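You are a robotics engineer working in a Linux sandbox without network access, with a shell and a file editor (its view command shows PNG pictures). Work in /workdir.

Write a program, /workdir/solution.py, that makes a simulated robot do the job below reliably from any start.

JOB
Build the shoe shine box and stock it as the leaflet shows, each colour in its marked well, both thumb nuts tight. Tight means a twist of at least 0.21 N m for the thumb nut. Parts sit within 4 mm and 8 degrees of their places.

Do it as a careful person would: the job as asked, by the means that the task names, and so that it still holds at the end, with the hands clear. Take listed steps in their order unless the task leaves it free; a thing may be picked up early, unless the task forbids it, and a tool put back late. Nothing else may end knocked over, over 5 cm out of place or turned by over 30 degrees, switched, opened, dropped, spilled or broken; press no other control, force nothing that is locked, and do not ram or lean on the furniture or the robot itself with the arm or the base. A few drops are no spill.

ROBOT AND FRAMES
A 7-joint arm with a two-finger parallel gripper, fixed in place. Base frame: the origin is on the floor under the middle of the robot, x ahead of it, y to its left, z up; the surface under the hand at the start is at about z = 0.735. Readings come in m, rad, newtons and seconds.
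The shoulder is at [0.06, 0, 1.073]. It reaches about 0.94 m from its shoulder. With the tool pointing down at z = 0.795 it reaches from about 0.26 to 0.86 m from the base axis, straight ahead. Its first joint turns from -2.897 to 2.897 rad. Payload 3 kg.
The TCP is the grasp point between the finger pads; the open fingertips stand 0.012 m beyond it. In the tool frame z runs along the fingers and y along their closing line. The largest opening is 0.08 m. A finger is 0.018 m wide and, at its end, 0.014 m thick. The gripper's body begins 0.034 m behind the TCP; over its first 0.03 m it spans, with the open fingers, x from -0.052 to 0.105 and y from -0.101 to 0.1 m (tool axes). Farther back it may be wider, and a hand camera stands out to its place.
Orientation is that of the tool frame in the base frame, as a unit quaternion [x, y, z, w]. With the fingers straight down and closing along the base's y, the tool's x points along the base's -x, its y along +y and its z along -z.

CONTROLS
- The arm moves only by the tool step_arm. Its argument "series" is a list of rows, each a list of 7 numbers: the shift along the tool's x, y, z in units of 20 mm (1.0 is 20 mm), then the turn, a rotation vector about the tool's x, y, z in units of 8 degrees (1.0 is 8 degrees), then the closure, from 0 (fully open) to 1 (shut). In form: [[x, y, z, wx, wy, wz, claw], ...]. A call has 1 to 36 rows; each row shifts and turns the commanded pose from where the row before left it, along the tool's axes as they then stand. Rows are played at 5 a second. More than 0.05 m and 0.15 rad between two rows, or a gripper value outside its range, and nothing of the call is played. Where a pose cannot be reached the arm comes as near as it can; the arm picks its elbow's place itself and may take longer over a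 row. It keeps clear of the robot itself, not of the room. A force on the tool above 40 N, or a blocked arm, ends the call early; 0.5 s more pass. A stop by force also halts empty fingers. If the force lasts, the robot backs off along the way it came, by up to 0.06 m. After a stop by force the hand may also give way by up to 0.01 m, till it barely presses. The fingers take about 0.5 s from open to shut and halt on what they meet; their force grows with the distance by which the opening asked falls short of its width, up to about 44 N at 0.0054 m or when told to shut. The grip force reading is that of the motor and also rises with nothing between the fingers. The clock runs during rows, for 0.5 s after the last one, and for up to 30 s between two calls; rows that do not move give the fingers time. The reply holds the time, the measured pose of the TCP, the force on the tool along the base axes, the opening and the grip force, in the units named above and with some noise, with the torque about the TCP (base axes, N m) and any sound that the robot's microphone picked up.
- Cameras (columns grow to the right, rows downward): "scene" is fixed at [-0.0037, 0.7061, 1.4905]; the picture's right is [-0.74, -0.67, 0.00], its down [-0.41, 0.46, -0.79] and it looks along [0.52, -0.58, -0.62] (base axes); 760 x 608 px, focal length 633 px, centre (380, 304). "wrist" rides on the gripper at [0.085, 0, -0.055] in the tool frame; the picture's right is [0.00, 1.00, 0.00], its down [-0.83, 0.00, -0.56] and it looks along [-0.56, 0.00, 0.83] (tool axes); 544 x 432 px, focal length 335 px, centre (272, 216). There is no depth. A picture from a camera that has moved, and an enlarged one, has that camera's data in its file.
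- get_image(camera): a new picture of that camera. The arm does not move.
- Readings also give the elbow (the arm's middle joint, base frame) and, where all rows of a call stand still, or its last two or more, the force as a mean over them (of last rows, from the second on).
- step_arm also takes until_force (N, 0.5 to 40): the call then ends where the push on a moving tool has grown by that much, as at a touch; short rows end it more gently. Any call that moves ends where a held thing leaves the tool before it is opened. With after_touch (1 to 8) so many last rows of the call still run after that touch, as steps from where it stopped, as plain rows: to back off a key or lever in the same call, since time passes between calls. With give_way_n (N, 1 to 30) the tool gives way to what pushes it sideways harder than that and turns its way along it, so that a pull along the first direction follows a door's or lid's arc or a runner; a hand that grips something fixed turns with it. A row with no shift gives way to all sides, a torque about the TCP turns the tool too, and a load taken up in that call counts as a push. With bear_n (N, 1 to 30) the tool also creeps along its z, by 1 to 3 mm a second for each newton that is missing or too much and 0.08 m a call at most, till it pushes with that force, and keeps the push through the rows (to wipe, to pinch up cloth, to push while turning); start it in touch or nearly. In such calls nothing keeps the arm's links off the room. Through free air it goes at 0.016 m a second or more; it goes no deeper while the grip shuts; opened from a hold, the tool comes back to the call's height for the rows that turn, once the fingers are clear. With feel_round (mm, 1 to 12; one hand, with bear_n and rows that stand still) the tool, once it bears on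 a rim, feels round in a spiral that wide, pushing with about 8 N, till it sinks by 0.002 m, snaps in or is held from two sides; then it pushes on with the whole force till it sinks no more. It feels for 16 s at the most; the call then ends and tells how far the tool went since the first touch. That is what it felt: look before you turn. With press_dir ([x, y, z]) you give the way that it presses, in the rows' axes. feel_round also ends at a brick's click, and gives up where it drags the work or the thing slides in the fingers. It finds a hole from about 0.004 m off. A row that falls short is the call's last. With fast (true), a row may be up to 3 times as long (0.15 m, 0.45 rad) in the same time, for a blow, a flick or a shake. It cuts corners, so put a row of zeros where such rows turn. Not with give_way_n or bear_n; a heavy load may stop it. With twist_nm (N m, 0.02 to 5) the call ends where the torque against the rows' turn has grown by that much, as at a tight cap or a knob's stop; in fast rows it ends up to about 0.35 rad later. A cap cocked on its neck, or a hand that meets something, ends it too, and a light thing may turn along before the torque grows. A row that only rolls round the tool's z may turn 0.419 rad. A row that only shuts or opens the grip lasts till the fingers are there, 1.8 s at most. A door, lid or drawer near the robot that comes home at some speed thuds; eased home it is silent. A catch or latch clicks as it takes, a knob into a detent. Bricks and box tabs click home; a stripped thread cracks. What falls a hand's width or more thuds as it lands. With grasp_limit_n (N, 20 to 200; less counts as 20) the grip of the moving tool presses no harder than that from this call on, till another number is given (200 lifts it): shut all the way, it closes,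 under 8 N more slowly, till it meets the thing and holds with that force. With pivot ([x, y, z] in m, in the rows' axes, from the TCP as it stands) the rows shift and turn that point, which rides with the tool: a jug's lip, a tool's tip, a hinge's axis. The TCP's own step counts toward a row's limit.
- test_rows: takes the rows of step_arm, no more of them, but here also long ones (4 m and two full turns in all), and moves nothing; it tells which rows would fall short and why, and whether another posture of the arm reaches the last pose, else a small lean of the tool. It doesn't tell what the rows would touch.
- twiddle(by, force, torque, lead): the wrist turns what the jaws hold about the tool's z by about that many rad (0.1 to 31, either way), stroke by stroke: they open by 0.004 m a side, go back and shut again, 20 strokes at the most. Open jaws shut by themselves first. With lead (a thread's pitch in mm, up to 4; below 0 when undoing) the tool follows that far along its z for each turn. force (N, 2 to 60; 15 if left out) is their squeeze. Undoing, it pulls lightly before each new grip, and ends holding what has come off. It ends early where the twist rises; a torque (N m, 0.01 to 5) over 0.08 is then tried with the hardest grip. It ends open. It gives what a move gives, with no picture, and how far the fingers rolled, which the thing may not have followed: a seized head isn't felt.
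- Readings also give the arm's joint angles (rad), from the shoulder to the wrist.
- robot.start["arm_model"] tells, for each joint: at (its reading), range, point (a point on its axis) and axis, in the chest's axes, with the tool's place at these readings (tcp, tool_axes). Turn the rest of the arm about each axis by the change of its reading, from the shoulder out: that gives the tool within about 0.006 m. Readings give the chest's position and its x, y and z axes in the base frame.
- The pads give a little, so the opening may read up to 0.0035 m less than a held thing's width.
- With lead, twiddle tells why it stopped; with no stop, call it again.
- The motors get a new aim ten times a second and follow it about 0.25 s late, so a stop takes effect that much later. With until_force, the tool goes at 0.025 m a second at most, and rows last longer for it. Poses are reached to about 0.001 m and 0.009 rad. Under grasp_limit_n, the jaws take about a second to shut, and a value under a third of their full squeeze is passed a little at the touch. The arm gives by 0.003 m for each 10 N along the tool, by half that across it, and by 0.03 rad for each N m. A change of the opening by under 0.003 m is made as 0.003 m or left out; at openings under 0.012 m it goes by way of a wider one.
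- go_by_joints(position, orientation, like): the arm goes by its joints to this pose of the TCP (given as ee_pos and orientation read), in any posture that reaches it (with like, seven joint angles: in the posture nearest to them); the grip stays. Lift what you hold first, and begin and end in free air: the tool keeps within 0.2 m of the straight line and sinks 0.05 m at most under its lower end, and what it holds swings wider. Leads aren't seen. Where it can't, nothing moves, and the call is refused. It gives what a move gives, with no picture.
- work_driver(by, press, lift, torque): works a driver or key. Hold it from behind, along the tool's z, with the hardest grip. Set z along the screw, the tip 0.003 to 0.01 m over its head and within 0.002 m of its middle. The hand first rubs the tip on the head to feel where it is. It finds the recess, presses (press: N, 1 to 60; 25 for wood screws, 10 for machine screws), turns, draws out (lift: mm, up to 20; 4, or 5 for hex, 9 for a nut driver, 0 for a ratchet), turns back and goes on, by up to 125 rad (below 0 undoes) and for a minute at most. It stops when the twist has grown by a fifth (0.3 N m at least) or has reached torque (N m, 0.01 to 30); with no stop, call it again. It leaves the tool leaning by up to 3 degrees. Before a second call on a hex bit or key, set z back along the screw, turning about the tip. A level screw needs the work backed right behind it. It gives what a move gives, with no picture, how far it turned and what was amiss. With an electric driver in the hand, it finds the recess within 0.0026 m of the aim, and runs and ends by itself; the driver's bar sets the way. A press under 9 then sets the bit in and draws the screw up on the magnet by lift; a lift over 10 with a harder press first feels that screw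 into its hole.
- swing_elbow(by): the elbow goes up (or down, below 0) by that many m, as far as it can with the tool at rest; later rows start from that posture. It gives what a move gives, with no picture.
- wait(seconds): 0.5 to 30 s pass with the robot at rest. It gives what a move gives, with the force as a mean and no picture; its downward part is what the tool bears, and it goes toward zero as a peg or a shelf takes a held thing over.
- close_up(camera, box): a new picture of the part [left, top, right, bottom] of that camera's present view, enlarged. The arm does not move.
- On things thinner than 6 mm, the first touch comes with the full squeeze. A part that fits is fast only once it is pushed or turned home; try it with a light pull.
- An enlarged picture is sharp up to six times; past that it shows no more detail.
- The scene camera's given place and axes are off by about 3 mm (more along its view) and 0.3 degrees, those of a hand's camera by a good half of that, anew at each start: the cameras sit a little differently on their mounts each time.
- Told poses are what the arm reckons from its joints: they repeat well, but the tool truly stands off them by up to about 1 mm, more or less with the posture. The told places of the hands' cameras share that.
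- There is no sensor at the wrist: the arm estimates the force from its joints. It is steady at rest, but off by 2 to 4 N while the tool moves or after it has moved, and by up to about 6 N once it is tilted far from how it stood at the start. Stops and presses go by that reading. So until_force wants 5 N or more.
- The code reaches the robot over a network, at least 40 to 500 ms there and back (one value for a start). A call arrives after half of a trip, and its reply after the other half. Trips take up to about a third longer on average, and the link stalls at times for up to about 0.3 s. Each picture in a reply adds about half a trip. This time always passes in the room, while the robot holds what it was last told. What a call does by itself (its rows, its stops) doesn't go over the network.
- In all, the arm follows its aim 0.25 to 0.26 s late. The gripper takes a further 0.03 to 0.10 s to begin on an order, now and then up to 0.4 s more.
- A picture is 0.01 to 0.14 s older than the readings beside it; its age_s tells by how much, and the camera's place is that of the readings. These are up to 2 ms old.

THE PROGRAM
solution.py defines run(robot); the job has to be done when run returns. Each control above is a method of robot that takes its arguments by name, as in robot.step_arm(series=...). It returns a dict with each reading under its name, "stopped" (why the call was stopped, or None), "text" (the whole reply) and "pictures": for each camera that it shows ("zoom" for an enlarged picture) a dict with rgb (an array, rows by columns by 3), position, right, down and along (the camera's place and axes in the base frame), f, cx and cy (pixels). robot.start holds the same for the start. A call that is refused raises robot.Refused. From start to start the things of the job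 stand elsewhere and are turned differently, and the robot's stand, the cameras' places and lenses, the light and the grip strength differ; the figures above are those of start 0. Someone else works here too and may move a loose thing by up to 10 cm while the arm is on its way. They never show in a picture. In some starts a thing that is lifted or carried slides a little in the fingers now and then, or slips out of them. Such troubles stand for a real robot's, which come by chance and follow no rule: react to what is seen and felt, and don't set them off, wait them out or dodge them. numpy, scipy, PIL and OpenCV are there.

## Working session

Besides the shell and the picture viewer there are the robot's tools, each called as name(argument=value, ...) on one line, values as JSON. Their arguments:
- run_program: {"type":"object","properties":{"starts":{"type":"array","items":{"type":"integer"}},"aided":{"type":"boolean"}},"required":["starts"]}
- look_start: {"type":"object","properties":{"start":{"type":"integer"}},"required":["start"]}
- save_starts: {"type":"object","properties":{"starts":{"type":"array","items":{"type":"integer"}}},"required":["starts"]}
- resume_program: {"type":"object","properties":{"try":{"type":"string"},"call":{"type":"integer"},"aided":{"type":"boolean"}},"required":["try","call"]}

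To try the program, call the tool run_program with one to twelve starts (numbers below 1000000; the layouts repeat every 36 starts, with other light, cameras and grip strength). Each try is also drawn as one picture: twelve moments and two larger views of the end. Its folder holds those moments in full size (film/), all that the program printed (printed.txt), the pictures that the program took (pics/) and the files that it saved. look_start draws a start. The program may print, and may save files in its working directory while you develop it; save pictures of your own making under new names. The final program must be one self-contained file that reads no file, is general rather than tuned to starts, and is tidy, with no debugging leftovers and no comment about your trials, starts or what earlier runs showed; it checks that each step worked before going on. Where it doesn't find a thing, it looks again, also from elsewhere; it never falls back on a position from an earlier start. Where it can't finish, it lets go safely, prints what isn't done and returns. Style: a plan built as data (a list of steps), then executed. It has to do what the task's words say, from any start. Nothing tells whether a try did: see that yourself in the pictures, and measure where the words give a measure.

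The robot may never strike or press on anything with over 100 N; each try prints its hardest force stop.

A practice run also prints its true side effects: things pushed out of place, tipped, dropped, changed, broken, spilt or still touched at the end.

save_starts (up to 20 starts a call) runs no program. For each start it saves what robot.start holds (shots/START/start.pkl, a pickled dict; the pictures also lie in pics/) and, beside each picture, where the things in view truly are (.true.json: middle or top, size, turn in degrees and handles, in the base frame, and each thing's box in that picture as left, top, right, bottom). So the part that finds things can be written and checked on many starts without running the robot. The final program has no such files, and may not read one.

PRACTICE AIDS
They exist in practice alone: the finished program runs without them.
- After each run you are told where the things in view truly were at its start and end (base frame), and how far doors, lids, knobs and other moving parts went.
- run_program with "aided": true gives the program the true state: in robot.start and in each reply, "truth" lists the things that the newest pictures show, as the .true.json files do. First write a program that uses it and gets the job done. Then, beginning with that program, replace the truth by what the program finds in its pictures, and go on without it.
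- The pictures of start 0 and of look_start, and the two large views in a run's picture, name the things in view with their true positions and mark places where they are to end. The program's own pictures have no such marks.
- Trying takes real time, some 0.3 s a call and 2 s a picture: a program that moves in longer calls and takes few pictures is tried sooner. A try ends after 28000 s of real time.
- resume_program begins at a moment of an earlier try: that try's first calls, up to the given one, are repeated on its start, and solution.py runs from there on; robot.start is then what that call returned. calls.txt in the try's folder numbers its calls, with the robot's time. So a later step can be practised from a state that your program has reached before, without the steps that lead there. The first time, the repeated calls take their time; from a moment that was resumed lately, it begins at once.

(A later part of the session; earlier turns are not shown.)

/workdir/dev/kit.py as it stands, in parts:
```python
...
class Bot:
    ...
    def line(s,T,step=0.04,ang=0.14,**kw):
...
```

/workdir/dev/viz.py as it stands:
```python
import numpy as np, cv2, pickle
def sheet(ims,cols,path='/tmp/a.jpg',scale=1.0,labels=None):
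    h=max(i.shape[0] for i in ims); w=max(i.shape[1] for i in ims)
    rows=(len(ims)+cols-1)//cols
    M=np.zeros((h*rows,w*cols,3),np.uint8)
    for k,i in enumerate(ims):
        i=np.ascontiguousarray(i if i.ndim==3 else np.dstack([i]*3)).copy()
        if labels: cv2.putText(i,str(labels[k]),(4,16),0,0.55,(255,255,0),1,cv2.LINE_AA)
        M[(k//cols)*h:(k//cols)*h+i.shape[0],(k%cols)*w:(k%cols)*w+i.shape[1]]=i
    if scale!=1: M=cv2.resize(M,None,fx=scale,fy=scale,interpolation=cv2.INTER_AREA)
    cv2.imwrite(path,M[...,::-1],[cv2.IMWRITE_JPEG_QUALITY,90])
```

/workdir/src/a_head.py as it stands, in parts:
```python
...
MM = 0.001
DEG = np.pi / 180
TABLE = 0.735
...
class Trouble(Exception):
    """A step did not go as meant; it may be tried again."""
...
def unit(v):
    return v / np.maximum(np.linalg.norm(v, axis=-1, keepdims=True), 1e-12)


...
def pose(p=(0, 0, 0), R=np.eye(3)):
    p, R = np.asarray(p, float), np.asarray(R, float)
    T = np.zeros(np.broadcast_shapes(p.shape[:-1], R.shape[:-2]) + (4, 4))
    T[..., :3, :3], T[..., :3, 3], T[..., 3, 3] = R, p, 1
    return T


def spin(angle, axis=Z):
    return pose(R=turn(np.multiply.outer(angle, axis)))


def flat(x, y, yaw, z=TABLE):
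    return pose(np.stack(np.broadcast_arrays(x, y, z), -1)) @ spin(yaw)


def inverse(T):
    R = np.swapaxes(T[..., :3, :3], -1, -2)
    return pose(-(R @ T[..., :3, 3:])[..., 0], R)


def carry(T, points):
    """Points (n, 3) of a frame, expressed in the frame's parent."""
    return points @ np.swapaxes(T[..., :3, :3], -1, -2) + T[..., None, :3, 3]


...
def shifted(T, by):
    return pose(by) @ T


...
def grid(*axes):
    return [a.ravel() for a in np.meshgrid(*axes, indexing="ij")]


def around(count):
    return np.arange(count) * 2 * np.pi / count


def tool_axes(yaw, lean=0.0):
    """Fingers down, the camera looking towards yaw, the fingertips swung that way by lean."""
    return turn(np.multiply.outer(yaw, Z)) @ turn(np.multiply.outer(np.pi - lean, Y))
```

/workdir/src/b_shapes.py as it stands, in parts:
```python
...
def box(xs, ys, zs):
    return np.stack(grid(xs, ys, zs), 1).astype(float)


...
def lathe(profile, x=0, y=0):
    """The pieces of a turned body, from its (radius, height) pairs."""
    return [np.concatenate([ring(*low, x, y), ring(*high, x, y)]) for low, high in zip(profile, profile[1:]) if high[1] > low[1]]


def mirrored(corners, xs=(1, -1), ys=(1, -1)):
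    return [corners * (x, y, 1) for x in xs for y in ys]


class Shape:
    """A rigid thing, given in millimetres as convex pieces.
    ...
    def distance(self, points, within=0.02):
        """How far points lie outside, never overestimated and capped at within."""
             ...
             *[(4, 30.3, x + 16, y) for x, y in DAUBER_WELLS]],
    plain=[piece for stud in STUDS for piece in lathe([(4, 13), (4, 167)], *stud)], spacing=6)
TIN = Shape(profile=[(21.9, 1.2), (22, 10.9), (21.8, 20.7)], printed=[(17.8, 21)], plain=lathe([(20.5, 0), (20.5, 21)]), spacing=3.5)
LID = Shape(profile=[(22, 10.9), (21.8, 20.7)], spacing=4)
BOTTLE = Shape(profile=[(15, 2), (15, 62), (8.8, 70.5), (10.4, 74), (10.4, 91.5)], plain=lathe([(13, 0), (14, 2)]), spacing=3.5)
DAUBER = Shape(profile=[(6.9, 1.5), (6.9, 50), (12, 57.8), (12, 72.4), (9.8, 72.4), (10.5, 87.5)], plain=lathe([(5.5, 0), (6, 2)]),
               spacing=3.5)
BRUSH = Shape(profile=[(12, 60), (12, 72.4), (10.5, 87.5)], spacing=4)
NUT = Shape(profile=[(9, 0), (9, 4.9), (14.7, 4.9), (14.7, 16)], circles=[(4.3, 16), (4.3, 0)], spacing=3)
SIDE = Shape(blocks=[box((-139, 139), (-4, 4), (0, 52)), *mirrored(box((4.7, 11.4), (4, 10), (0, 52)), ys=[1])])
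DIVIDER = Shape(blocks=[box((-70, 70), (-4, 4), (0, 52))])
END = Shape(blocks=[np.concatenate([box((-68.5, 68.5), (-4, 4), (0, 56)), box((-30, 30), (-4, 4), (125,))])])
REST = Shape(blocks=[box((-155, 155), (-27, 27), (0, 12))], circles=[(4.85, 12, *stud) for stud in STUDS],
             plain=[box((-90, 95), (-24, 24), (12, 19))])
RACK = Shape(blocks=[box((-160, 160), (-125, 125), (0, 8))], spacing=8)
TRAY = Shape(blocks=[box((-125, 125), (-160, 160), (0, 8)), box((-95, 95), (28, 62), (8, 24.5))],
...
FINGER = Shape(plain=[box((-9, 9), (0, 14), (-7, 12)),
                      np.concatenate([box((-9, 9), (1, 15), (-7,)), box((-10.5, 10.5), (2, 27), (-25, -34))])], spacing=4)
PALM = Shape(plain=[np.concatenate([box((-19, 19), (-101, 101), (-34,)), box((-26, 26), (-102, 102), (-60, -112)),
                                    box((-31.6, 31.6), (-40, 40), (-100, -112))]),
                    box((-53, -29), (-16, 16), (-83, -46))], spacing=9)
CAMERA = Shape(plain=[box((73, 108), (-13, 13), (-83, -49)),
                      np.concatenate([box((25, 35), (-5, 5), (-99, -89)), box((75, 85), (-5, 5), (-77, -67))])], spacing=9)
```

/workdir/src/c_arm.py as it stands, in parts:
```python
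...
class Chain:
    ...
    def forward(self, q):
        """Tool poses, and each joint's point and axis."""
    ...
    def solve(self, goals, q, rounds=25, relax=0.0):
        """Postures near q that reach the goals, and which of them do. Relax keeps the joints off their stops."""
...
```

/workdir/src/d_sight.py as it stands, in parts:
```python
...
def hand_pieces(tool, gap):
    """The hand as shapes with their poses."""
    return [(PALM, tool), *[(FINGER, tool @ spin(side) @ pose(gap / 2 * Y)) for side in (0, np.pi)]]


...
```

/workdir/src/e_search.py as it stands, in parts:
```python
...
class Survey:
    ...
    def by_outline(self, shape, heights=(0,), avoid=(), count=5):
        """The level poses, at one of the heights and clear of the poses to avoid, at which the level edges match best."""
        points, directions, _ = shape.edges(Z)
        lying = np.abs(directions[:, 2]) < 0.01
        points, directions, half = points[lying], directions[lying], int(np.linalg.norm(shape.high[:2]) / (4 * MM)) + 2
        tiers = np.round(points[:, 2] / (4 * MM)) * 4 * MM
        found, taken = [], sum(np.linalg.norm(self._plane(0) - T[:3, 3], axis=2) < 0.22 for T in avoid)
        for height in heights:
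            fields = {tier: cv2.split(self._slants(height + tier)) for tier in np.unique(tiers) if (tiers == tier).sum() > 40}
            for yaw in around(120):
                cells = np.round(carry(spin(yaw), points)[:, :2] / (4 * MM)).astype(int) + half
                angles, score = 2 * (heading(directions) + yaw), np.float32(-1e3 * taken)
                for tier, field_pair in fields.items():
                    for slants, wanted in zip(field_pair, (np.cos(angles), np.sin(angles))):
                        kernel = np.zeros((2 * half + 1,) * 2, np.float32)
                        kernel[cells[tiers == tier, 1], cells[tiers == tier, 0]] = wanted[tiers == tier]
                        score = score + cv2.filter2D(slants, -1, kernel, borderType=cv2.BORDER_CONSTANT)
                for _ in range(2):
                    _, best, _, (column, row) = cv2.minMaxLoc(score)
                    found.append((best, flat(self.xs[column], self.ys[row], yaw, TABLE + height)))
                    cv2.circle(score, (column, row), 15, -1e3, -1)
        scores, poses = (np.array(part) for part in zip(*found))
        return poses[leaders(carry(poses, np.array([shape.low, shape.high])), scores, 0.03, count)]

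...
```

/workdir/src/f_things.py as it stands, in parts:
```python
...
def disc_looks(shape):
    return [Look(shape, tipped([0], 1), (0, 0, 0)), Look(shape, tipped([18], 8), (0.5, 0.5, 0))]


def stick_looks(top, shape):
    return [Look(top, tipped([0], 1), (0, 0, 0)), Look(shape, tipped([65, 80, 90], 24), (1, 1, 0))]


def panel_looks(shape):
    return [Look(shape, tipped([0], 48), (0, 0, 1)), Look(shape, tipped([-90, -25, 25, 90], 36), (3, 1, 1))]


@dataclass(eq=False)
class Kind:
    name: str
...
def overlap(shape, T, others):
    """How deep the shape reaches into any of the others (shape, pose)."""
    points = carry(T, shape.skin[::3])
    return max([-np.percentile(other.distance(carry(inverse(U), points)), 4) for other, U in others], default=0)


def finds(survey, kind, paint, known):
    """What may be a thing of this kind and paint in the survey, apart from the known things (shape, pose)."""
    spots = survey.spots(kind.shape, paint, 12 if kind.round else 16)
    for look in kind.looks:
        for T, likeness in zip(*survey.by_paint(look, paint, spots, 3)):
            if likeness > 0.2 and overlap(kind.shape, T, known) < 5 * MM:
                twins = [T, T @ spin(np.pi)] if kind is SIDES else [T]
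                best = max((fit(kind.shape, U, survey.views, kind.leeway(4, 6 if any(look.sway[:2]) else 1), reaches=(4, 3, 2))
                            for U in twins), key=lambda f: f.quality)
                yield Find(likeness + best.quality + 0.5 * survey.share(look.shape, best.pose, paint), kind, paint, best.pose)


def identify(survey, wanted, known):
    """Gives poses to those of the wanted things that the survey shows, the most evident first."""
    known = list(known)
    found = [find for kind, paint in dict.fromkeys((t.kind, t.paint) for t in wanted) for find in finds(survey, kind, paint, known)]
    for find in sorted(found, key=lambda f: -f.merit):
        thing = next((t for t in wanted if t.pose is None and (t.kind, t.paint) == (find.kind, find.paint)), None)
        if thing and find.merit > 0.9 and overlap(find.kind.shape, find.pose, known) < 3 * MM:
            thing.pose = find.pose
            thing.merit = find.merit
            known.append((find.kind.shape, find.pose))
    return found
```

```bash
cd /workdir; python - <<'E'
s=open('src/b_shapes.py').read()
s=s.replace('''RACK = Shape(blocks=[box((-160, 160), (-125, 125), (0, 8))], spacing=8)''','''RACK = Shape(blocks=[box((-160, 160), (-170, 80), (-18, -10))], spacing=8,
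             plain=[*mirrored(box((98, 122), (-159, -92), (-10, 4)), ys=[1]), box((-70, 70), (-71, -49), (-10, 4)),
                    box((-150, 150), (47, 69), (-10, 4))])''')
s=s.replace('''(-25, -34))])], spacing=4)''','''(-25, -34))])], spacing=5)''').replace("(-83, -46))], spacing=9)","(-83, -46))], spacing=11)").replace("(-77, -67))])], spacing=9)","(-77, -67))])], spacing=11)")
s=s.replace("lathe([(4, 13), (4, 167)], *stud)","lathe([(5, 13), (5, 167)], *stud)")
open('src/b_shapes.py','w').write(s)
s=open('src/f_things.py').read()
i=s.index("@dataclass(eq=False)\nclass Kind"); j=s.index("@dataclass(eq=False)\nclass Thing")
s=s[:i]+'''def holds(grips, tilts, depths, flips=(0,), ease=30):
    """Tool poses in a part's frame and their costs, from points (x, z) to grip and the depths of these in the fingers."""
    grip, tilt, depth, flip = grid(range(len(grips)), tilts, depths, flips)
    x, z = np.array(grips)[grip].T
    poses = flat(x * MM, 0, flip * np.pi, z * MM) @ pose(R=tool_axes(0 * tilt, tilt * DEG)) @ pose(np.outer(-depth * MM, Z))
    return poses, np.minimum((tilt / ease) ** 2, 1.5 + np.abs(tilt) / 30) + (x / 45) ** 2 + (depth - min(depths)) / 5 + grip / 20


@dataclass(eq=False)
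class Kind:
    """A kind of part. Its seat takes it from entry above its place on; it may be let go as much as a drop too high."""
    name: str
    shape: Shape
    looks: list
    holds: tuple
    width: float
    entry: float
    drops: tuple = (0,)
    spins: int = 1

    @property
    def round(self):
        return len(self.shape.profile) > 0

    def leeway(self, millimetres, degrees):
        return [millimetres] * 3 + [degrees, degrees, 0 if self.round else degrees]


ALL_TILTS = np.array([0, *np.outer([10, 20, 30, 40, 50, 60, 75, 90, 110, 130, 150, 180], (1, -1)).ravel()])
SOME_TILTS = ALL_TILTS[:7]

TINS = Kind("tin", TIN, disc_looks(LID), holds([(0, 14), (0, 16), (0, 10.5)], ALL_TILTS, (5, 8)), 44 * MM, 7.7 * MM, (0, 3 * MM), 24)
BOTTLES = Kind("bottle", BOTTLE, stick_looks(BOTTLE, BOTTLE), holds([(0, 83)], ALL_TILTS, (3, 7)), 21 * MM, 17 * MM, (0,), 24)
DAUBERS = Kind("dauber", DAUBER, stick_looks(BRUSH, DAUBER), holds([(0, 65)], ALL_TILTS, (3, 7, 9)), 24 * MM, 17 * MM, (0,), 24)
NUTS = Kind("thumb nut", NUT, disc_looks(NUT), holds([(0, 10.5)], ALL_TILTS, (7, 9)), 29.5 * MM, 17 * MM, (0,), 24)
SIDES = Kind("side panel", SIDE, panel_looks(SIDE),
             holds([(x, z) for z in (36, 43) for x in (24, -24, 34, -34, 46, -46)], SOME_TILTS, (3, 6), (0, 1)), 8 * MM, 55 * MM,
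             (0, 4 * MM))
DIVIDERS = Kind("divider", DIVIDER, panel_looks(DIVIDER), holds([(x, z) for z in (40, 46) for x in (0, 21, -21)], SOME_TILTS, (3, 7)),
                8 * MM, 52 * MM, (0, 4 * MM, 8 * MM, 12 * MM), 2)
ENDS = Kind("end panel", END, panel_looks(END), holds([(x, z) for z in (110, 117) for x in (0, 18, -18, 24, -24)], SOME_TILTS, (3, 6)),
            8 * MM, 55 * MM, (0, 4 * MM), 2)
RESTS = Kind("foot rest", REST, [], holds([(x, 6) for x in (0, 20, -20)], SOME_TILTS, (6,), (0, 1)), 54 * MM, 29 * MM)


'''+s[j:]
s=s.replace('''    """How deep the shape reaches into any of the others (shape, pose)."""
    points = carry(T, shape.skin[::3])
    return max([-np.percentile(other.distance(carry(inverse(U), points)), 4) for other, U in others], default=0)''','''    """The share of the shape's core that lies inside any of the others (shape, pose)."""
    points = carry(T, shape.skin[::3] - 3.5 * MM * shape.normals[::3])
    return max([np.mean(other.distance(carry(inverse(U), points)) < 0) for other, U in others], default=0)''')
s=s.replace("overlap(kind.shape, T, known) < 5 * MM","overlap(kind.shape, T, known) < 0.45").replace("overlap(find.kind.shape, find.pose, known) < 3 * MM","overlap(find.kind.shape, find.pose, known) < 0.45 and overlap(find.kind.shape, find.pose, taken) < 0.05")
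s=s.replace("    known = list(known)\n","    taken = []\n").replace("known.append((find.kind.shape, find.pose))","taken.append((find.kind.shape, find.pose))")
open('src/f_things.py','w').write(s)
E
cat > src/g_plan.py <<'E'


# ---------------------------------------------------------------------------------------------- planning

HIGH = TABLE + 0.19
SLACK = 3.5 * MM


def hand_points(gap):
    """Points of the hand in the tool's frame, and the room that each one takes."""
    rows = [np.column_stack([carry(T, shape.skin), np.full(len(shape.skin), 0 if shape is FINGER else 2 * MM)])
            for shape, T in [*hand_pieces(pose(), gap), (CAMERA, pose())]]
    wrist = np.array([(0, 0, -150, 48), (0, -58, -135, 40), (0, 55, -122, 18)]) * MM
    return np.concatenate([*rows, wrist])


def part_points(shape):
    return np.column_stack([shape.skin[::3], np.zeros(len(shape.skin[::3]))])


def clearance(poses, spheres, solids, floor=TABLE, within=0.012):
    """For each pose, the least distance of its spheres (x, y, z, radius) from the floor and the solids (shape, pose)."""
    least = np.zeros(len(poses))
    for first in range(0, len(poses), 200):
        some = poses[first:first + 200].astype(np.float32)
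        x, y, z = (some[:, i, :3] @ spheres[:, :3].T.astype(np.float32) + some[:, i, 3:] for i in range(3))
        room = np.minimum(z - floor - spheres[:, 3], within)
        reach = (spheres[:, 3] + within).astype(np.float32)
        for shape, T in solids:
            low, high = np.percentile(carry(T, shape.corners), (0, 100), axis=0).astype(np.float32)
            at = np.nonzero((z < high[2] + reach) & (x > low[0] - reach) & (x < high[0] + reach)
                            & (y > low[1] - reach) & (y < high[1] + reach))
            points, radii = carry(inverse(T), np.column_stack([x[at], y[at], z[at]])), spheres[at[1], 3]
            for group in (radii < 5 * MM, radii >= 5 * MM):
                if group.any():
                    where = at[0][group], at[1][group]
                    room[where] = np.minimum(room[where], shape.distance(points[group], within + radii[group].max()) - radii[group])
        least[first:first + 200] = room.min(1)
    return least


def arm_clearance(chain, q, solids):
    """The least distance of the forearm and the wrist from the table and the solids."""
    joints = chain.forward(q)[1]
    centres = np.stack([joints[:, 6], *[joints[:, 4] + share * (joints[:, 3] - joints[:, 4]) for share in (0, 0.3, 0.6)]], 1)
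    return clearance(pose(centres.reshape(-1, 3)), np.array([[0, 0, 0, 0.075]]), solids, within=0.03).reshape(-1, 4).min(1)


def way_up(tools):
    """The direction nearest to straight up in which the open fingers slide off what they straddle."""
    closing = tools[..., :3, 1]
    return unit(Z - closing * closing[..., 2:])


def rise(tools, spheres, least):
    """How far each tool has to rise for its spheres to pass over everything."""
    lowest = (tools[..., 2, :3] @ spheres[:, :3].T - spheres[:, 3]).min(-1) + tools[..., 2, 3]
    return np.maximum(HIGH - lowest, least)


def stances(chain, tools, gap, solids, lift):
    """The cost of standing at each tool pose, having come down from lift above it, and the posture up there."""
    costs, postures = np.full(len(tools), np.inf), np.zeros((len(tools), 7))
    lean = np.arcsin(tools[:, 2, 0])
    ok = np.flatnonzero((tools[:, 2, 2] < -0.3) & (np.abs(tools[:, 2, 1]) < 0.65))
    room = clearance(tools[ok], hand_points(gap), solids)
    ok, room = ok[room > 0.8 * MM], room[room > 0.8 * MM]
    if len(ok):
        q, joints = chain.postures(tools[ok])
        ok, room, q, joints = (v[joints > 0.05] for v in (ok, room, q, joints))
    if len(ok):
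        postures[ok], reached = chain.solve(shifted(tools[ok], lift * way_up(tools[ok])), q, 12)
        joints = np.minimum(joints, chain.room(postures[ok]))
        cost = (3 * np.maximum(1 - room / (6 * MM), 0) ** 2 + 0.4 * (1 - room / 0.012) + 5 * np.maximum(1 - joints / 0.45, 0) ** 2
                + 0.03 * (q[:, 6] ** 2 + q[:, 4] ** 2) + 1 + tools[ok, 2, 2] + 2 * np.minimum(lean[ok], 0) ** 2)
        costs[ok] = np.where(reached & (joints > 0.05) & (arm_clearance(chain, q, solids) > 5 * MM), cost, np.inf)
    return costs, postures


def column_clear(tool, gap, solids):
    tools = shifted(tool, np.outer(np.array([8, 18, 32, 50, 75, 110]) * MM, way_up(tool)))
    return clearance(tools, hand_points(gap), solids).min() > 0.5 * MM


Choice = namedtuple("Choice", "cost hold tool goal drop")


def placements(chain, kind, hold, goals, solids, drops):
    """The cost of each hold (first axis) for putting the part at each goal, with the tool poses and drops for it."""
    tools = goals @ hold[:, None]
    costs, chosen = np.full(tools.shape[:2], np.inf), np.zeros(tools.shape[:2])
    for drop in drops:
        todo = costs > 2
        cost = stances(chain, shifted(tools[todo], drop * Z), kind.width + 2 * SLACK, solids, 0.17)[0] + drop / (5 * MM)
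        chosen[todo] = np.where(cost < costs[todo], drop, chosen[todo])
        costs[todo] = np.minimum(cost, costs[todo])
    return costs, shifted(tools, chosen[..., None] * Z), chosen


def best_placement(costs, tools, kind, solids):
    for index in np.argsort(costs)[:12]:
        if np.isfinite(costs[index]) and column_clear(tools[index], kind.width + 2 * SLACK, solids):
            return index
    return None


Move = namedtuple("Move", "cost tool gap")


def plan_pick(chain, thing, goals, goal_costs, solids, drops, upright=False):
    """The best way to take the thing so that it can be put at one of the goals, or None."""
    kind = thing.kind
    hold, hold_costs = kind.holds
    tools = thing.pose @ spin(around(kind.spins)) @ hold[:, None]
    usable = (tools[..., 2, 2].min(1) < -0.3) & ((goals @ hold[:, None])[..., 2, 2].min(1) < -0.3)
    usable &= clearance(hold, hand_points(kind.width + 2 * SLACK), [(kind.shape, pose())], floor=-1) > 1.5 * MM
    usable &= (hold[:, 2, 2] < -0.999) | (not upright)
    best = None
    for limit in (0.8, 2, 3.5, 5, 20):
        batch = np.flatnonzero(usable & (hold_costs < limit))
        usable[batch] = False
        picks = tools[batch].reshape(-1, 4, 4)
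        options = []
        for slack, extra in ((7 * MM, 0), (SLACK, 1.5)) if len(batch) else ():
            cost = stances(chain, picks, kind.width + 2 * slack, solids, 0.19)[0] + extra
            options.append(np.where(picks[:, 2, 0] > -0.45, cost, np.inf).reshape(len(batch), -1))
        live = np.isfinite(np.min(options, (0, 2))) if options else np.zeros(0, bool)
        if live.any():
            batch, options = batch[live], np.array(options)[:, live]
            costs, ends, _ = placements(chain, kind, hold[batch], goals, solids, drops)
            costs += goal_costs
            totals = options + (costs.min(1) + hold_costs[batch])[:, None]
            for index in np.argsort(totals, axis=None)[:25]:
                narrow, row, turned = np.unravel_index(index, totals.shape)
                move = Move(totals.flat[index], tools[batch[row], turned], kind.width + 2 * (SLACK if narrow else 7 * MM))
                if not move.cost < (best.cost if best else np.inf):
                    break
                if column_clear(move.tool, move.gap, solids) and best_placement(costs[row], ends[row], kind, solids) is not None:
                    best = move
        if best and best.cost < limit + 1.2:
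            break
    return best


def route(chain, start, goal, spheres, solids, floor):
    """Postures that lead from start to goal, raised and drawn in as far as needed to pass everything."""
    best = None
    for shoulder, elbow in ((0, 0), (0.12, 0), (0.3, 0.15), (0.5, 0.4), (0.8, 0.7)):
        offset = np.array([0, -shoulder, 0, elbow, 0, 0, 0])
        stops = np.clip([start, start + offset, goal + offset, goal] if shoulder else [start, goal], chain.low + 0.02, chain.high - 0.02)
        path = np.concatenate([np.linspace(a, b, 3 + int(np.abs(b - a).max() / 0.06)) for a, b in zip(stops, stops[1:])])
        room = np.minimum(clearance(chain.forward(path)[0], spheres, solids, floor, 0.03), arm_clearance(chain, path, solids))
        margin = room.min() - min(0.025, 0.8 * room[0], 0.8 * room[-1], room[0] - MM, room[-1] - MM)
        if best is None or margin > best[0]:
            best = margin, stops
        if margin >= 0:
            break
    if best[0] < -0.015:
        raise Trouble("there is no clear way for the arm")
    return [q for a, b in zip(best[1], best[1][1:]) for q in legs(chain, a, b)]


def legs(chain, a, b):
    """Splits a move of the joints till each leg keeps the tool near a straight line."""
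    points = chain.forward(np.linspace(a, b, 9))[0][:, :3, 3]
    off = points - np.linspace(points[0], points[-1], 9)
    if np.linalg.norm(off, axis=1).max() < 0.1 and points[:, 2].min() > points[[0, -1], 2].min() - 0.03:
        return [b]
    return legs(chain, a, (a + b) / 2) + legs(chain, (a + b) / 2, b)
E
python - <<'E'
import sys; sys.path.insert(0,'/workdir/dev')
from lib import *
print(len(hand_points(.04)))
E
```

```text
1439
```

```bash
cd /workdir && ls -la . src dev && cat src/a_head.py src/b_shapes.py
```

```text
.:
total 48
drwxr-xr-x  8 agent agent  4096 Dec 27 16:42 .
drwxr-xr-x 22 root  root   4096 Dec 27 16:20 ..
drwxr-xr-x  2 agent agent  4096 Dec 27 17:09 dev
drwxr-xr-x  2 agent agent  4096 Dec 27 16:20 pics
drwxr-xr-x 22 agent agent  4096 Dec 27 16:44 runs
drwxr-xr-x 38 agent agent  4096 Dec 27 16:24 shots
-rw-r--r--  1 agent agent 12364 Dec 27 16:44 solution.py
drwxr-xr-x  2 agent agent  4096 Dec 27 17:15 src
drwxr-xr-x  3 agent agent  4096 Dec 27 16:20 start0

dev:
total 112
drwxr-xr-x 2 agent agent  4096 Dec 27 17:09 .
drwxr-xr-x 8 agent agent  4096 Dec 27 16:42 ..
-rw-r--r-- 1 agent agent  1769 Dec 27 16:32 Pbase.pkl
-rw-r--r-- 1 agent agent   153 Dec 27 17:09 both.sh
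-rw-r--r-- 1 agent agent   898 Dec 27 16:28 e1.py
-rw-r--r-- 1 agent agent  1320 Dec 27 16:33 e2.py
-rw-r--r-- 1 agent agent  1784 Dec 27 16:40 e3.py
-rw-r--r-- 1 agent agent  2001 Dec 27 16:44 e4.py
-rw-r--r-- 1 agent agent   856 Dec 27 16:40 hand.py
-rw-r--r-- 1 agent agent  2501 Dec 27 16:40 kit.py
-rw-r--r-- 1 agent agent  1199 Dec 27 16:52 label.py
-rw-r--r-- 1 agent agent 27296 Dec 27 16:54 labels.pkl
-rw-r--r-- 1 agent agent  2028 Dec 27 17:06 lib.py
-rw-r--r-- 1 agent agent  1322 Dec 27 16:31 mbase.py
-rw-r--r-- 1 agent agent  2335 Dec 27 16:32 mbase2.py
-rw-r--r-- 1 agent agent  4293 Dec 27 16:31 meas.py
-rw-r--r-- 1 agent agent  2443 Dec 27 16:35 mparts.py
-rw-r--r-- 1 agent agent  2439 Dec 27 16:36 mrack.py
-rw-r--r-- 1 agent agent  1459 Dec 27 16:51 pfit.py
-rw-r--r-- 1 agent agent  2113 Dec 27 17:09 tfind.py
-rw-r--r-- 1 agent agent   662 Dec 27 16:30 viz.py

src:
total 72
drwxr-xr-x 2 agent agent  4096 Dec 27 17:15 .
drwxr-xr-x 8 agent agent  4096 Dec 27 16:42 ..
-rw-r--r-- 1 agent agent  3491 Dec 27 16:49 a_head.py
-rw-r--r-- 1 agent agent  9955 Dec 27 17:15 b_shapes.py
-rw-r--r-- 1 agent agent  6888 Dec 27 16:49 c_arm.py
-rw-r--r-- 1 agent agent  7175 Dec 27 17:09 d_sight.py
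-rw-r--r-- 1 agent agent 11480 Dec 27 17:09 e_search.py
-rw-r--r-- 1 agent agent  5389 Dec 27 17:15 f_things.py
-rw-r--r-- 1 agent agent  8750 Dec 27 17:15 g_plan.py
"""Builds and stocks the shoe shine box in the order of its leaflet.

Every thing is a known shape whose pose is fitted to the hand camera's pictures. Grasps are chosen by sampling
and checked for reach and clearance; a part is aligned by eye just above its place and then set down by touch.
Lengths are in metres, angles in radians, poses are 4 x 4 matrices in the base frame.
"""
from collections import namedtuple
from dataclasses import dataclass, field

import cv2
import numpy as np
from scipy.optimize import linear_sum_assignment
from scipy.spatial import ConvexHull
from scipy.spatial.transform import Rotation

MM = 0.001
DEG = np.pi / 180
TABLE = 0.735
OPEN = 0.08
X, Y, Z = np.eye(3)


class Trouble(Exception):
    """A step did not go as meant; it may be tried again."""


# ---------------------------------------------------------------------------------------------- geometry

def unit(v):
    return v / np.maximum(np.linalg.norm(v, axis=-1, keepdims=True), 1e-12)


def turn(vector):
    """Rotation matrices of rotation vectors."""
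    vector = np.asarray(vector, float)
    return Rotation.from_rotvec(vector.reshape(-1, 3)).as_matrix().reshape(vector.shape[:-1] + (3, 3))


def turn_vector(R):
    return Rotation.from_matrix(R.reshape(-1, 3, 3)).as_rotvec().reshape(R.shape[:-2] + (3,))


def pose(p=(0, 0, 0), R=np.eye(3)):
    p, R = np.asarray(p, float), np.asarray(R, float)
    T = np.zeros(np.broadcast_shapes(p.shape[:-1], R.shape[:-2]) + (4, 4))
    T[..., :3, :3], T[..., :3, 3], T[..., 3, 3] = R, p, 1
    return T


def spin(angle, axis=Z):
    return pose(R=turn(np.multiply.outer(angle, axis)))


def flat(x, y, yaw, z=TABLE):
    return pose(np.stack(np.broadcast_arrays(x, y, z), -1)) @ spin(yaw)


def inverse(T):
    R = np.swapaxes(T[..., :3, :3], -1, -2)
    return pose(-(R @ T[..., :3, 3:])[..., 0], R)


def carry(T, points):
    """Points (n, 3) of a frame, expressed in the frame's parent."""
    return points @ np.swapaxes(T[..., :3, :3], -1, -2) + T[..., None, :3, 3]


def place(T, point):
    return T[..., :3, :3] @ np.asarray(point, float) + T[..., :3, 3]


def shifted(T, by):
    return pose(by) @ T


def nudged(T, step):
    """The pose moved by a shift and a rotation vector, both in its own axes."""
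    return T @ pose(step[..., :3], turn(step[..., 3:]))


def between(A, B, share):
    share = np.asarray(share, float)[..., None]
    return pose(A[:3, 3] + share * (B[:3, 3] - A[:3, 3]), A[:3, :3] @ turn(share * turn_vector(A[:3, :3].T @ B[:3, :3])))


def gap_between(A, B):
    """Distance and angle from one pose to another."""
    return np.linalg.norm(A[:3, 3] - B[:3, 3]), np.linalg.norm(turn_vector(A[:3, :3].T @ B[:3, :3]))


def heading(v):
    return np.arctan2(v[..., 1], v[..., 0])


def level(angle):
    return np.stack([np.cos(angle), np.sin(angle), np.zeros_like(angle)], -1)


def angle_between(a, b):
    return np.arccos(np.clip((unit(a) * unit(b)).sum(-1), -1, 1))


def tip_onto(a, b):
    """The smallest rotation that takes direction a to direction b."""
    return turn(unit(np.cross(a, b) + 1e-9 * Y) * angle_between(a, b)[..., None])


def grid(*axes):
    return [a.ravel() for a in np.meshgrid(*axes, indexing="ij")]


def around(count):
    return np.arange(count) * 2 * np.pi / count


def tool_axes(yaw, lean=0.0):
    """Fingers down, the camera looking towards yaw, the fingertips swung that way by lean."""
    return turn(np.multiply.outer(yaw, Z)) @ turn(np.multiply.outer(np.pi - lean, Y))



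# ---------------------------------------------------------------------------------------------- shapes

def box(xs, ys, zs):
    return np.stack(grid(xs, ys, zs), 1).astype(float)


def ring(radius, z, x=0, y=0, count=24):
    return radius * level(around(count)) + (x, y, z)


def lathe(profile, x=0, y=0):
    """The pieces of a turned body, from its (radius, height) pairs."""
    return [np.concatenate([ring(*low, x, y), ring(*high, x, y)]) for low, high in zip(profile, profile[1:]) if high[1] > low[1]]


def mirrored(corners, xs=(1, -1), ys=(1, -1)):
    return [corners * (x, y, 1) for x in xs for y in ys]


class Shape:
    """A rigid thing, given in millimetres as convex pieces.

    The edges of its blocks, the outline of its turned profile, its circles (radius, z, x, y) and its printed
    circles show in pictures; plain pieces only take up room.
    """

    def __init__(self, blocks=(), profile=(), circles=(), printed=(), plain=(), spacing=5):
        self.profile = np.array(profile, float).reshape(-1, 2) * MM
        self.spacing = spacing * MM
        hulls = [ConvexHull(corners * MM) for corners in [*blocks, *lathe(profile), *plain]]
        self.planes = [np.unique(np.round(hull.equations, 7) + 0.0, axis=0) for hull in hulls]
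        self.bounds = np.array([(hull.min_bound, hull.max_bound) for hull in hulls])
        self.low, self.high = self.bounds[:, 0].min(0), self.bounds[:, 1].max(0)
        self.middle = (self.low + self.high) / 2
        self.corners = np.concatenate([hull.points for hull in hulls])
        creases = [crease for hull, planes in zip(hulls[:len(blocks)], self.planes) for crease in self._creases(hull, planes)]
        self.rims = np.concatenate([np.zeros((0, 3, 3)), *creases, *self._turned_rims()])
        lines = [np.column_stack([c[:, 0], unit(np.cross(c[:, 1], c[:, 2])), np.zeros(len(c))]) for c in creases]
        for circle in [*profile, *circles, *printed]:
            points = ring(*circle, count=max(10, int(7 * circle[0] / spacing)) + 8 * bool(profile)) * MM
            lines.append(np.column_stack([points, unit(np.cross(Z, points - points.mean(0))), [circle in printed] * len(points)]))
        self.lines = np.concatenate([np.zeros((0, 7)), *lines])
        self.skin, self.normals = self._skin(hulls)

    def _line(self, a, b):
        count = max(2, int(np.linalg.norm(b - a) / self.spacing))
        return a + (b - a) * ((np.arange(count) + 0.8) / (count + 0.6))[:, None]

    def _creases(self, hull, planes):
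        """For each edge of a block, points on it with the normals of the two faces that meet there."""
        on = (np.abs(hull.points @ planes[:, :3].T + planes[:, 3]) < 0.01 * MM).astype(int)
        for i, j in np.argwhere(np.triu(on @ on.T, 1) >= 2):
            faces = planes[on[i] * on[j] > 0][:2, :3]
            yield np.array([(point, *faces) for point in self._line(hull.points[i], hull.points[j])])

    def _turned_rims(self):
        """The same for the turned profile, taken as a body of twenty facets."""
        corners = np.array([(r, 0, z) for r, z in self.profile])
        if len(corners) == 0:
            return
        normals = np.array([-Z, *unit(np.cross(Y, np.diff(corners, axis=0))), Z])
        rims = [(corner, below, above) for corner, below, above in zip(corners, normals, normals[1:]) if np.cross(above, below)[1] > 0]
        for a, b, normal in zip(corners, corners[1:], normals[1:]):
            if b[2] > a[2]:
                rims += [(point, *turn(np.outer([-9 * DEG, 9 * DEG], Z)) @ normal) for point in self._line(a, b)]
        yield from carry(spin(around(20)), np.reshape(rims, (-1, 3))).reshape(20, -1, 3, 3)

    def _skin(self, hulls):
        """Points spread over the outer surface, with their normals."""
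        rows = []
        for hull in hulls:
            for corners, plane in zip(hull.points[hull.simplices], hull.equations):
                count = int(np.ptp(corners, axis=0).max() / self.spacing * 2) + 2
                a, b = grid(*[np.linspace(0, 1, count)] * 2)
                points = np.stack([a, b, 1 - a - b], 1)[a + b < 1.001] @ corners
                rows.append(np.hstack([points, np.tile(plane[:3], (len(points), 1))]))
        rows = np.concatenate(rows)
        rows = rows[self.distance(rows[:, :3] + 0.3 * MM * rows[:, 3:]) > 0.1 * MM]
        rows = rows[np.argsort(-np.linalg.norm(rows[:, :3] - self.middle, axis=1), kind="stable")]
        cells = np.round(np.hstack([(rows[:, :3] - self.middle) / self.spacing, rows[:, 3:] * 0.75]))
        rows = rows[np.unique(cells, axis=0, return_index=True)[1]]
        return rows[:, :3], rows[:, 3:]

    def distance(self, points, within=0.02):
        """How far points lie outside, never overestimated and capped at within."""
        distance = np.full(len(points), within)
        near = np.flatnonzero(((points > self.low - within) & (points < self.high + within)).all(1))
        for planes, (low, high) in zip(self.planes, self.bounds):
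            close = near[((points[near] > low - within) & (points[near] < high + within)).all(1)]
            distance[close] = np.minimum(distance[close], (points[close] @ planes[:, :3].T + planes[:, 3]).max(1))
        return distance

    def hides(self, eye, points, margin=-0.3 * MM):
        """Which points the shape, grown by margin, hides from the eye."""
        hidden = np.zeros(len(points), bool)
        for planes in self.planes:
            slope = (points - eye) @ planes[:, :3].T
            crossing = (margin - planes[:, :3] @ eye - planes[:, 3]) / np.where(slope == 0, 1e-12, slope)
            enters, leaves = np.where(slope < 0, crossing, 0).max(1), np.where(slope < 0, 1, crossing).min(1)
            hidden |= np.maximum(enters, 0) < np.minimum(leaves, 1)
        return hidden

    def edges(self, eye):
        """Points on the edges that the eye sees, the edges' directions, and which are printed lines."""
        lines = [self.lines]
        for (r0, z0), (r1, z1) in zip(self.profile, self.profile[1:]):
            cosine = (r0 + (r1 - r0) * (eye[2] - z0) / (z1 - z0)) / np.hypot(*eye[:2]) if z1 > z0 else 1
            for side in (1, -1) if abs(cosine) < 1 else ():
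                out = level(heading(eye) + side * np.arccos(cosine))
                a, b = r0 * out + z0 * Z, r1 * out + z1 * Z
                lines.append([(*point, *unit(b - a), 0) for point in self._line(a, b)])
        lines = np.concatenate(lines)
        lines = lines[~self.hides(eye, lines[:, :3], -0.15 * MM)]
        return lines[:, :3], lines[:, 3:6], lines[:, 6] > 0


TIN_WELLS = [(38, -36), (38, 36), (88, 0)]
BOTTLE_WELLS = [(-88, -34), (-88, 34)]
DAUBER_WELLS = [(-38, 0), (-38, -42), (-38, 42)]
STUDS = [(-122, 0), (122, 0)]

BASE = Shape(
    blocks=[box((-160, 160), (-90, 90), (0, 13)), box((-112, -14), (-62, 62), (13, 30)), box((9, 115), (-63, 63), (13, 35.7)),
            *mirrored(box((133.4, 140.45), (63.3, 70.35), (13, 67.8))), *mirrored(box((133.4, 157), (79.8, 87), (13, 67.8))),
            *mirrored(box((149.85, 157), (63.3, 87), (13, 67.8)))],
    circles=[*[(22.85, 35.7, *well) for well in TIN_WELLS], *[(15.7, 30, *well) for well in BOTTLE_WELLS],
             *[(7.63, 30, *well) for well in DAUBER_WELLS], *[(4, 30.3, x + 26, y) for x, y in BOTTLE_WELLS],
             *[(4, 30.3, x + 16, y) for x, y in DAUBER_WELLS]],
    plain=[piece for stud in STUDS for piece in lathe([(5, 13), (5, 167)], *stud)], spacing=6)
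TIN = Shape(profile=[(21.9, 1.2), (22, 10.9), (21.8, 20.7)], printed=[(17.8, 21)], plain=lathe([(20.5, 0), (20.5, 21)]), spacing=3.5)
LID = Shape(profile=[(22, 10.9), (21.8, 20.7)], spacing=4)
BOTTLE = Shape(profile=[(15, 2), (15, 62), (8.8, 70.5), (10.4, 74), (10.4, 91.5)], plain=lathe([(13, 0), (14, 2)]), spacing=3.5)
DAUBER = Shape(profile=[(6.9, 1.5), (6.9, 50), (12, 57.8), (12, 72.4), (9.8, 72.4), (10.5, 87.5)], plain=lathe([(5.5, 0), (6, 2)]),
               spacing=3.5)
BRUSH = Shape(profile=[(12, 60), (12, 72.4), (10.5, 87.5)], spacing=4)
NUT = Shape(profile=[(9, 0), (9, 4.9), (14.7, 4.9), (14.7, 16)], circles=[(4.3, 16), (4.3, 0)], spacing=3)
SIDE = Shape(blocks=[box((-139, 139), (-4, 4), (0, 52)), *mirrored(box((4.7, 11.4), (4, 10), (0, 52)), ys=[1])])
DIVIDER = Shape(blocks=[box((-70, 70), (-4, 4), (0, 52))])
END = Shape(blocks=[np.concatenate([box((-68.5, 68.5), (-4, 4), (0, 56)), box((-30, 30), (-4, 4), (125,))])])
REST = Shape(blocks=[box((-155, 155), (-27, 27), (0, 12))], circles=[(4.85, 12, *stud) for stud in STUDS],
             plain=[box((-90, 95), (-24, 24), (12, 19))])
RACK = Shape(blocks=[box((-160, 160), (-170, 80), (-18, -10))], spacing=8,
             plain=[*mirrored(box((98, 122), (-159, -92), (-10, 4)), ys=[1]), box((-70, 70), (-71, -49), (-10, 4)),
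                    box((-150, 150), (47, 69), (-10, 4))])
TRAY = Shape(blocks=[box((-125, 125), (-160, 160), (0, 8)), box((-95, 95), (28, 62), (8, 24.5))],
             circles=[(8, 24.5, x, 45) for x in (-70, 0, 70)], spacing=8)
LEAFLET = Shape(blocks=[np.concatenate([box((-210, 210), (0, 1), (4,)), box((-210, 210), (147, 148), (260,))])],
                plain=[np.concatenate([box((-210, 210), (2, 175), (0,)), box((-210, 210), (149,), (258,))])], spacing=25)
LEAFLET_FOOT = Shape(blocks=[np.concatenate([box((-210, 210), (0, 1), (4,)), box((-210, 210), (55, 56), (100,))])], spacing=10)

FINGER = Shape(plain=[box((-9, 9), (0, 14), (-7, 12)),
                      np.concatenate([box((-9, 9), (1, 15), (-7,)), box((-10.5, 10.5), (2, 27), (-25, -34))])], spacing=5)
PALM = Shape(plain=[np.concatenate([box((-19, 19), (-101, 101), (-34,)), box((-26, 26), (-102, 102), (-60, -112)),
                                    box((-31.6, 31.6), (-40, 40), (-100, -112))]),
                    box((-53, -29), (-16, 16), (-83, -46))], spacing=11)
CAMERA = Shape(plain=[box((73, 108), (-13, 13), (-83, -49)),
                      np.concatenate([box((25, 35), (-5, 5), (-99, -89)), box((75, 85), (-5, 5), (-77, -67))])], spacing=11)
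```

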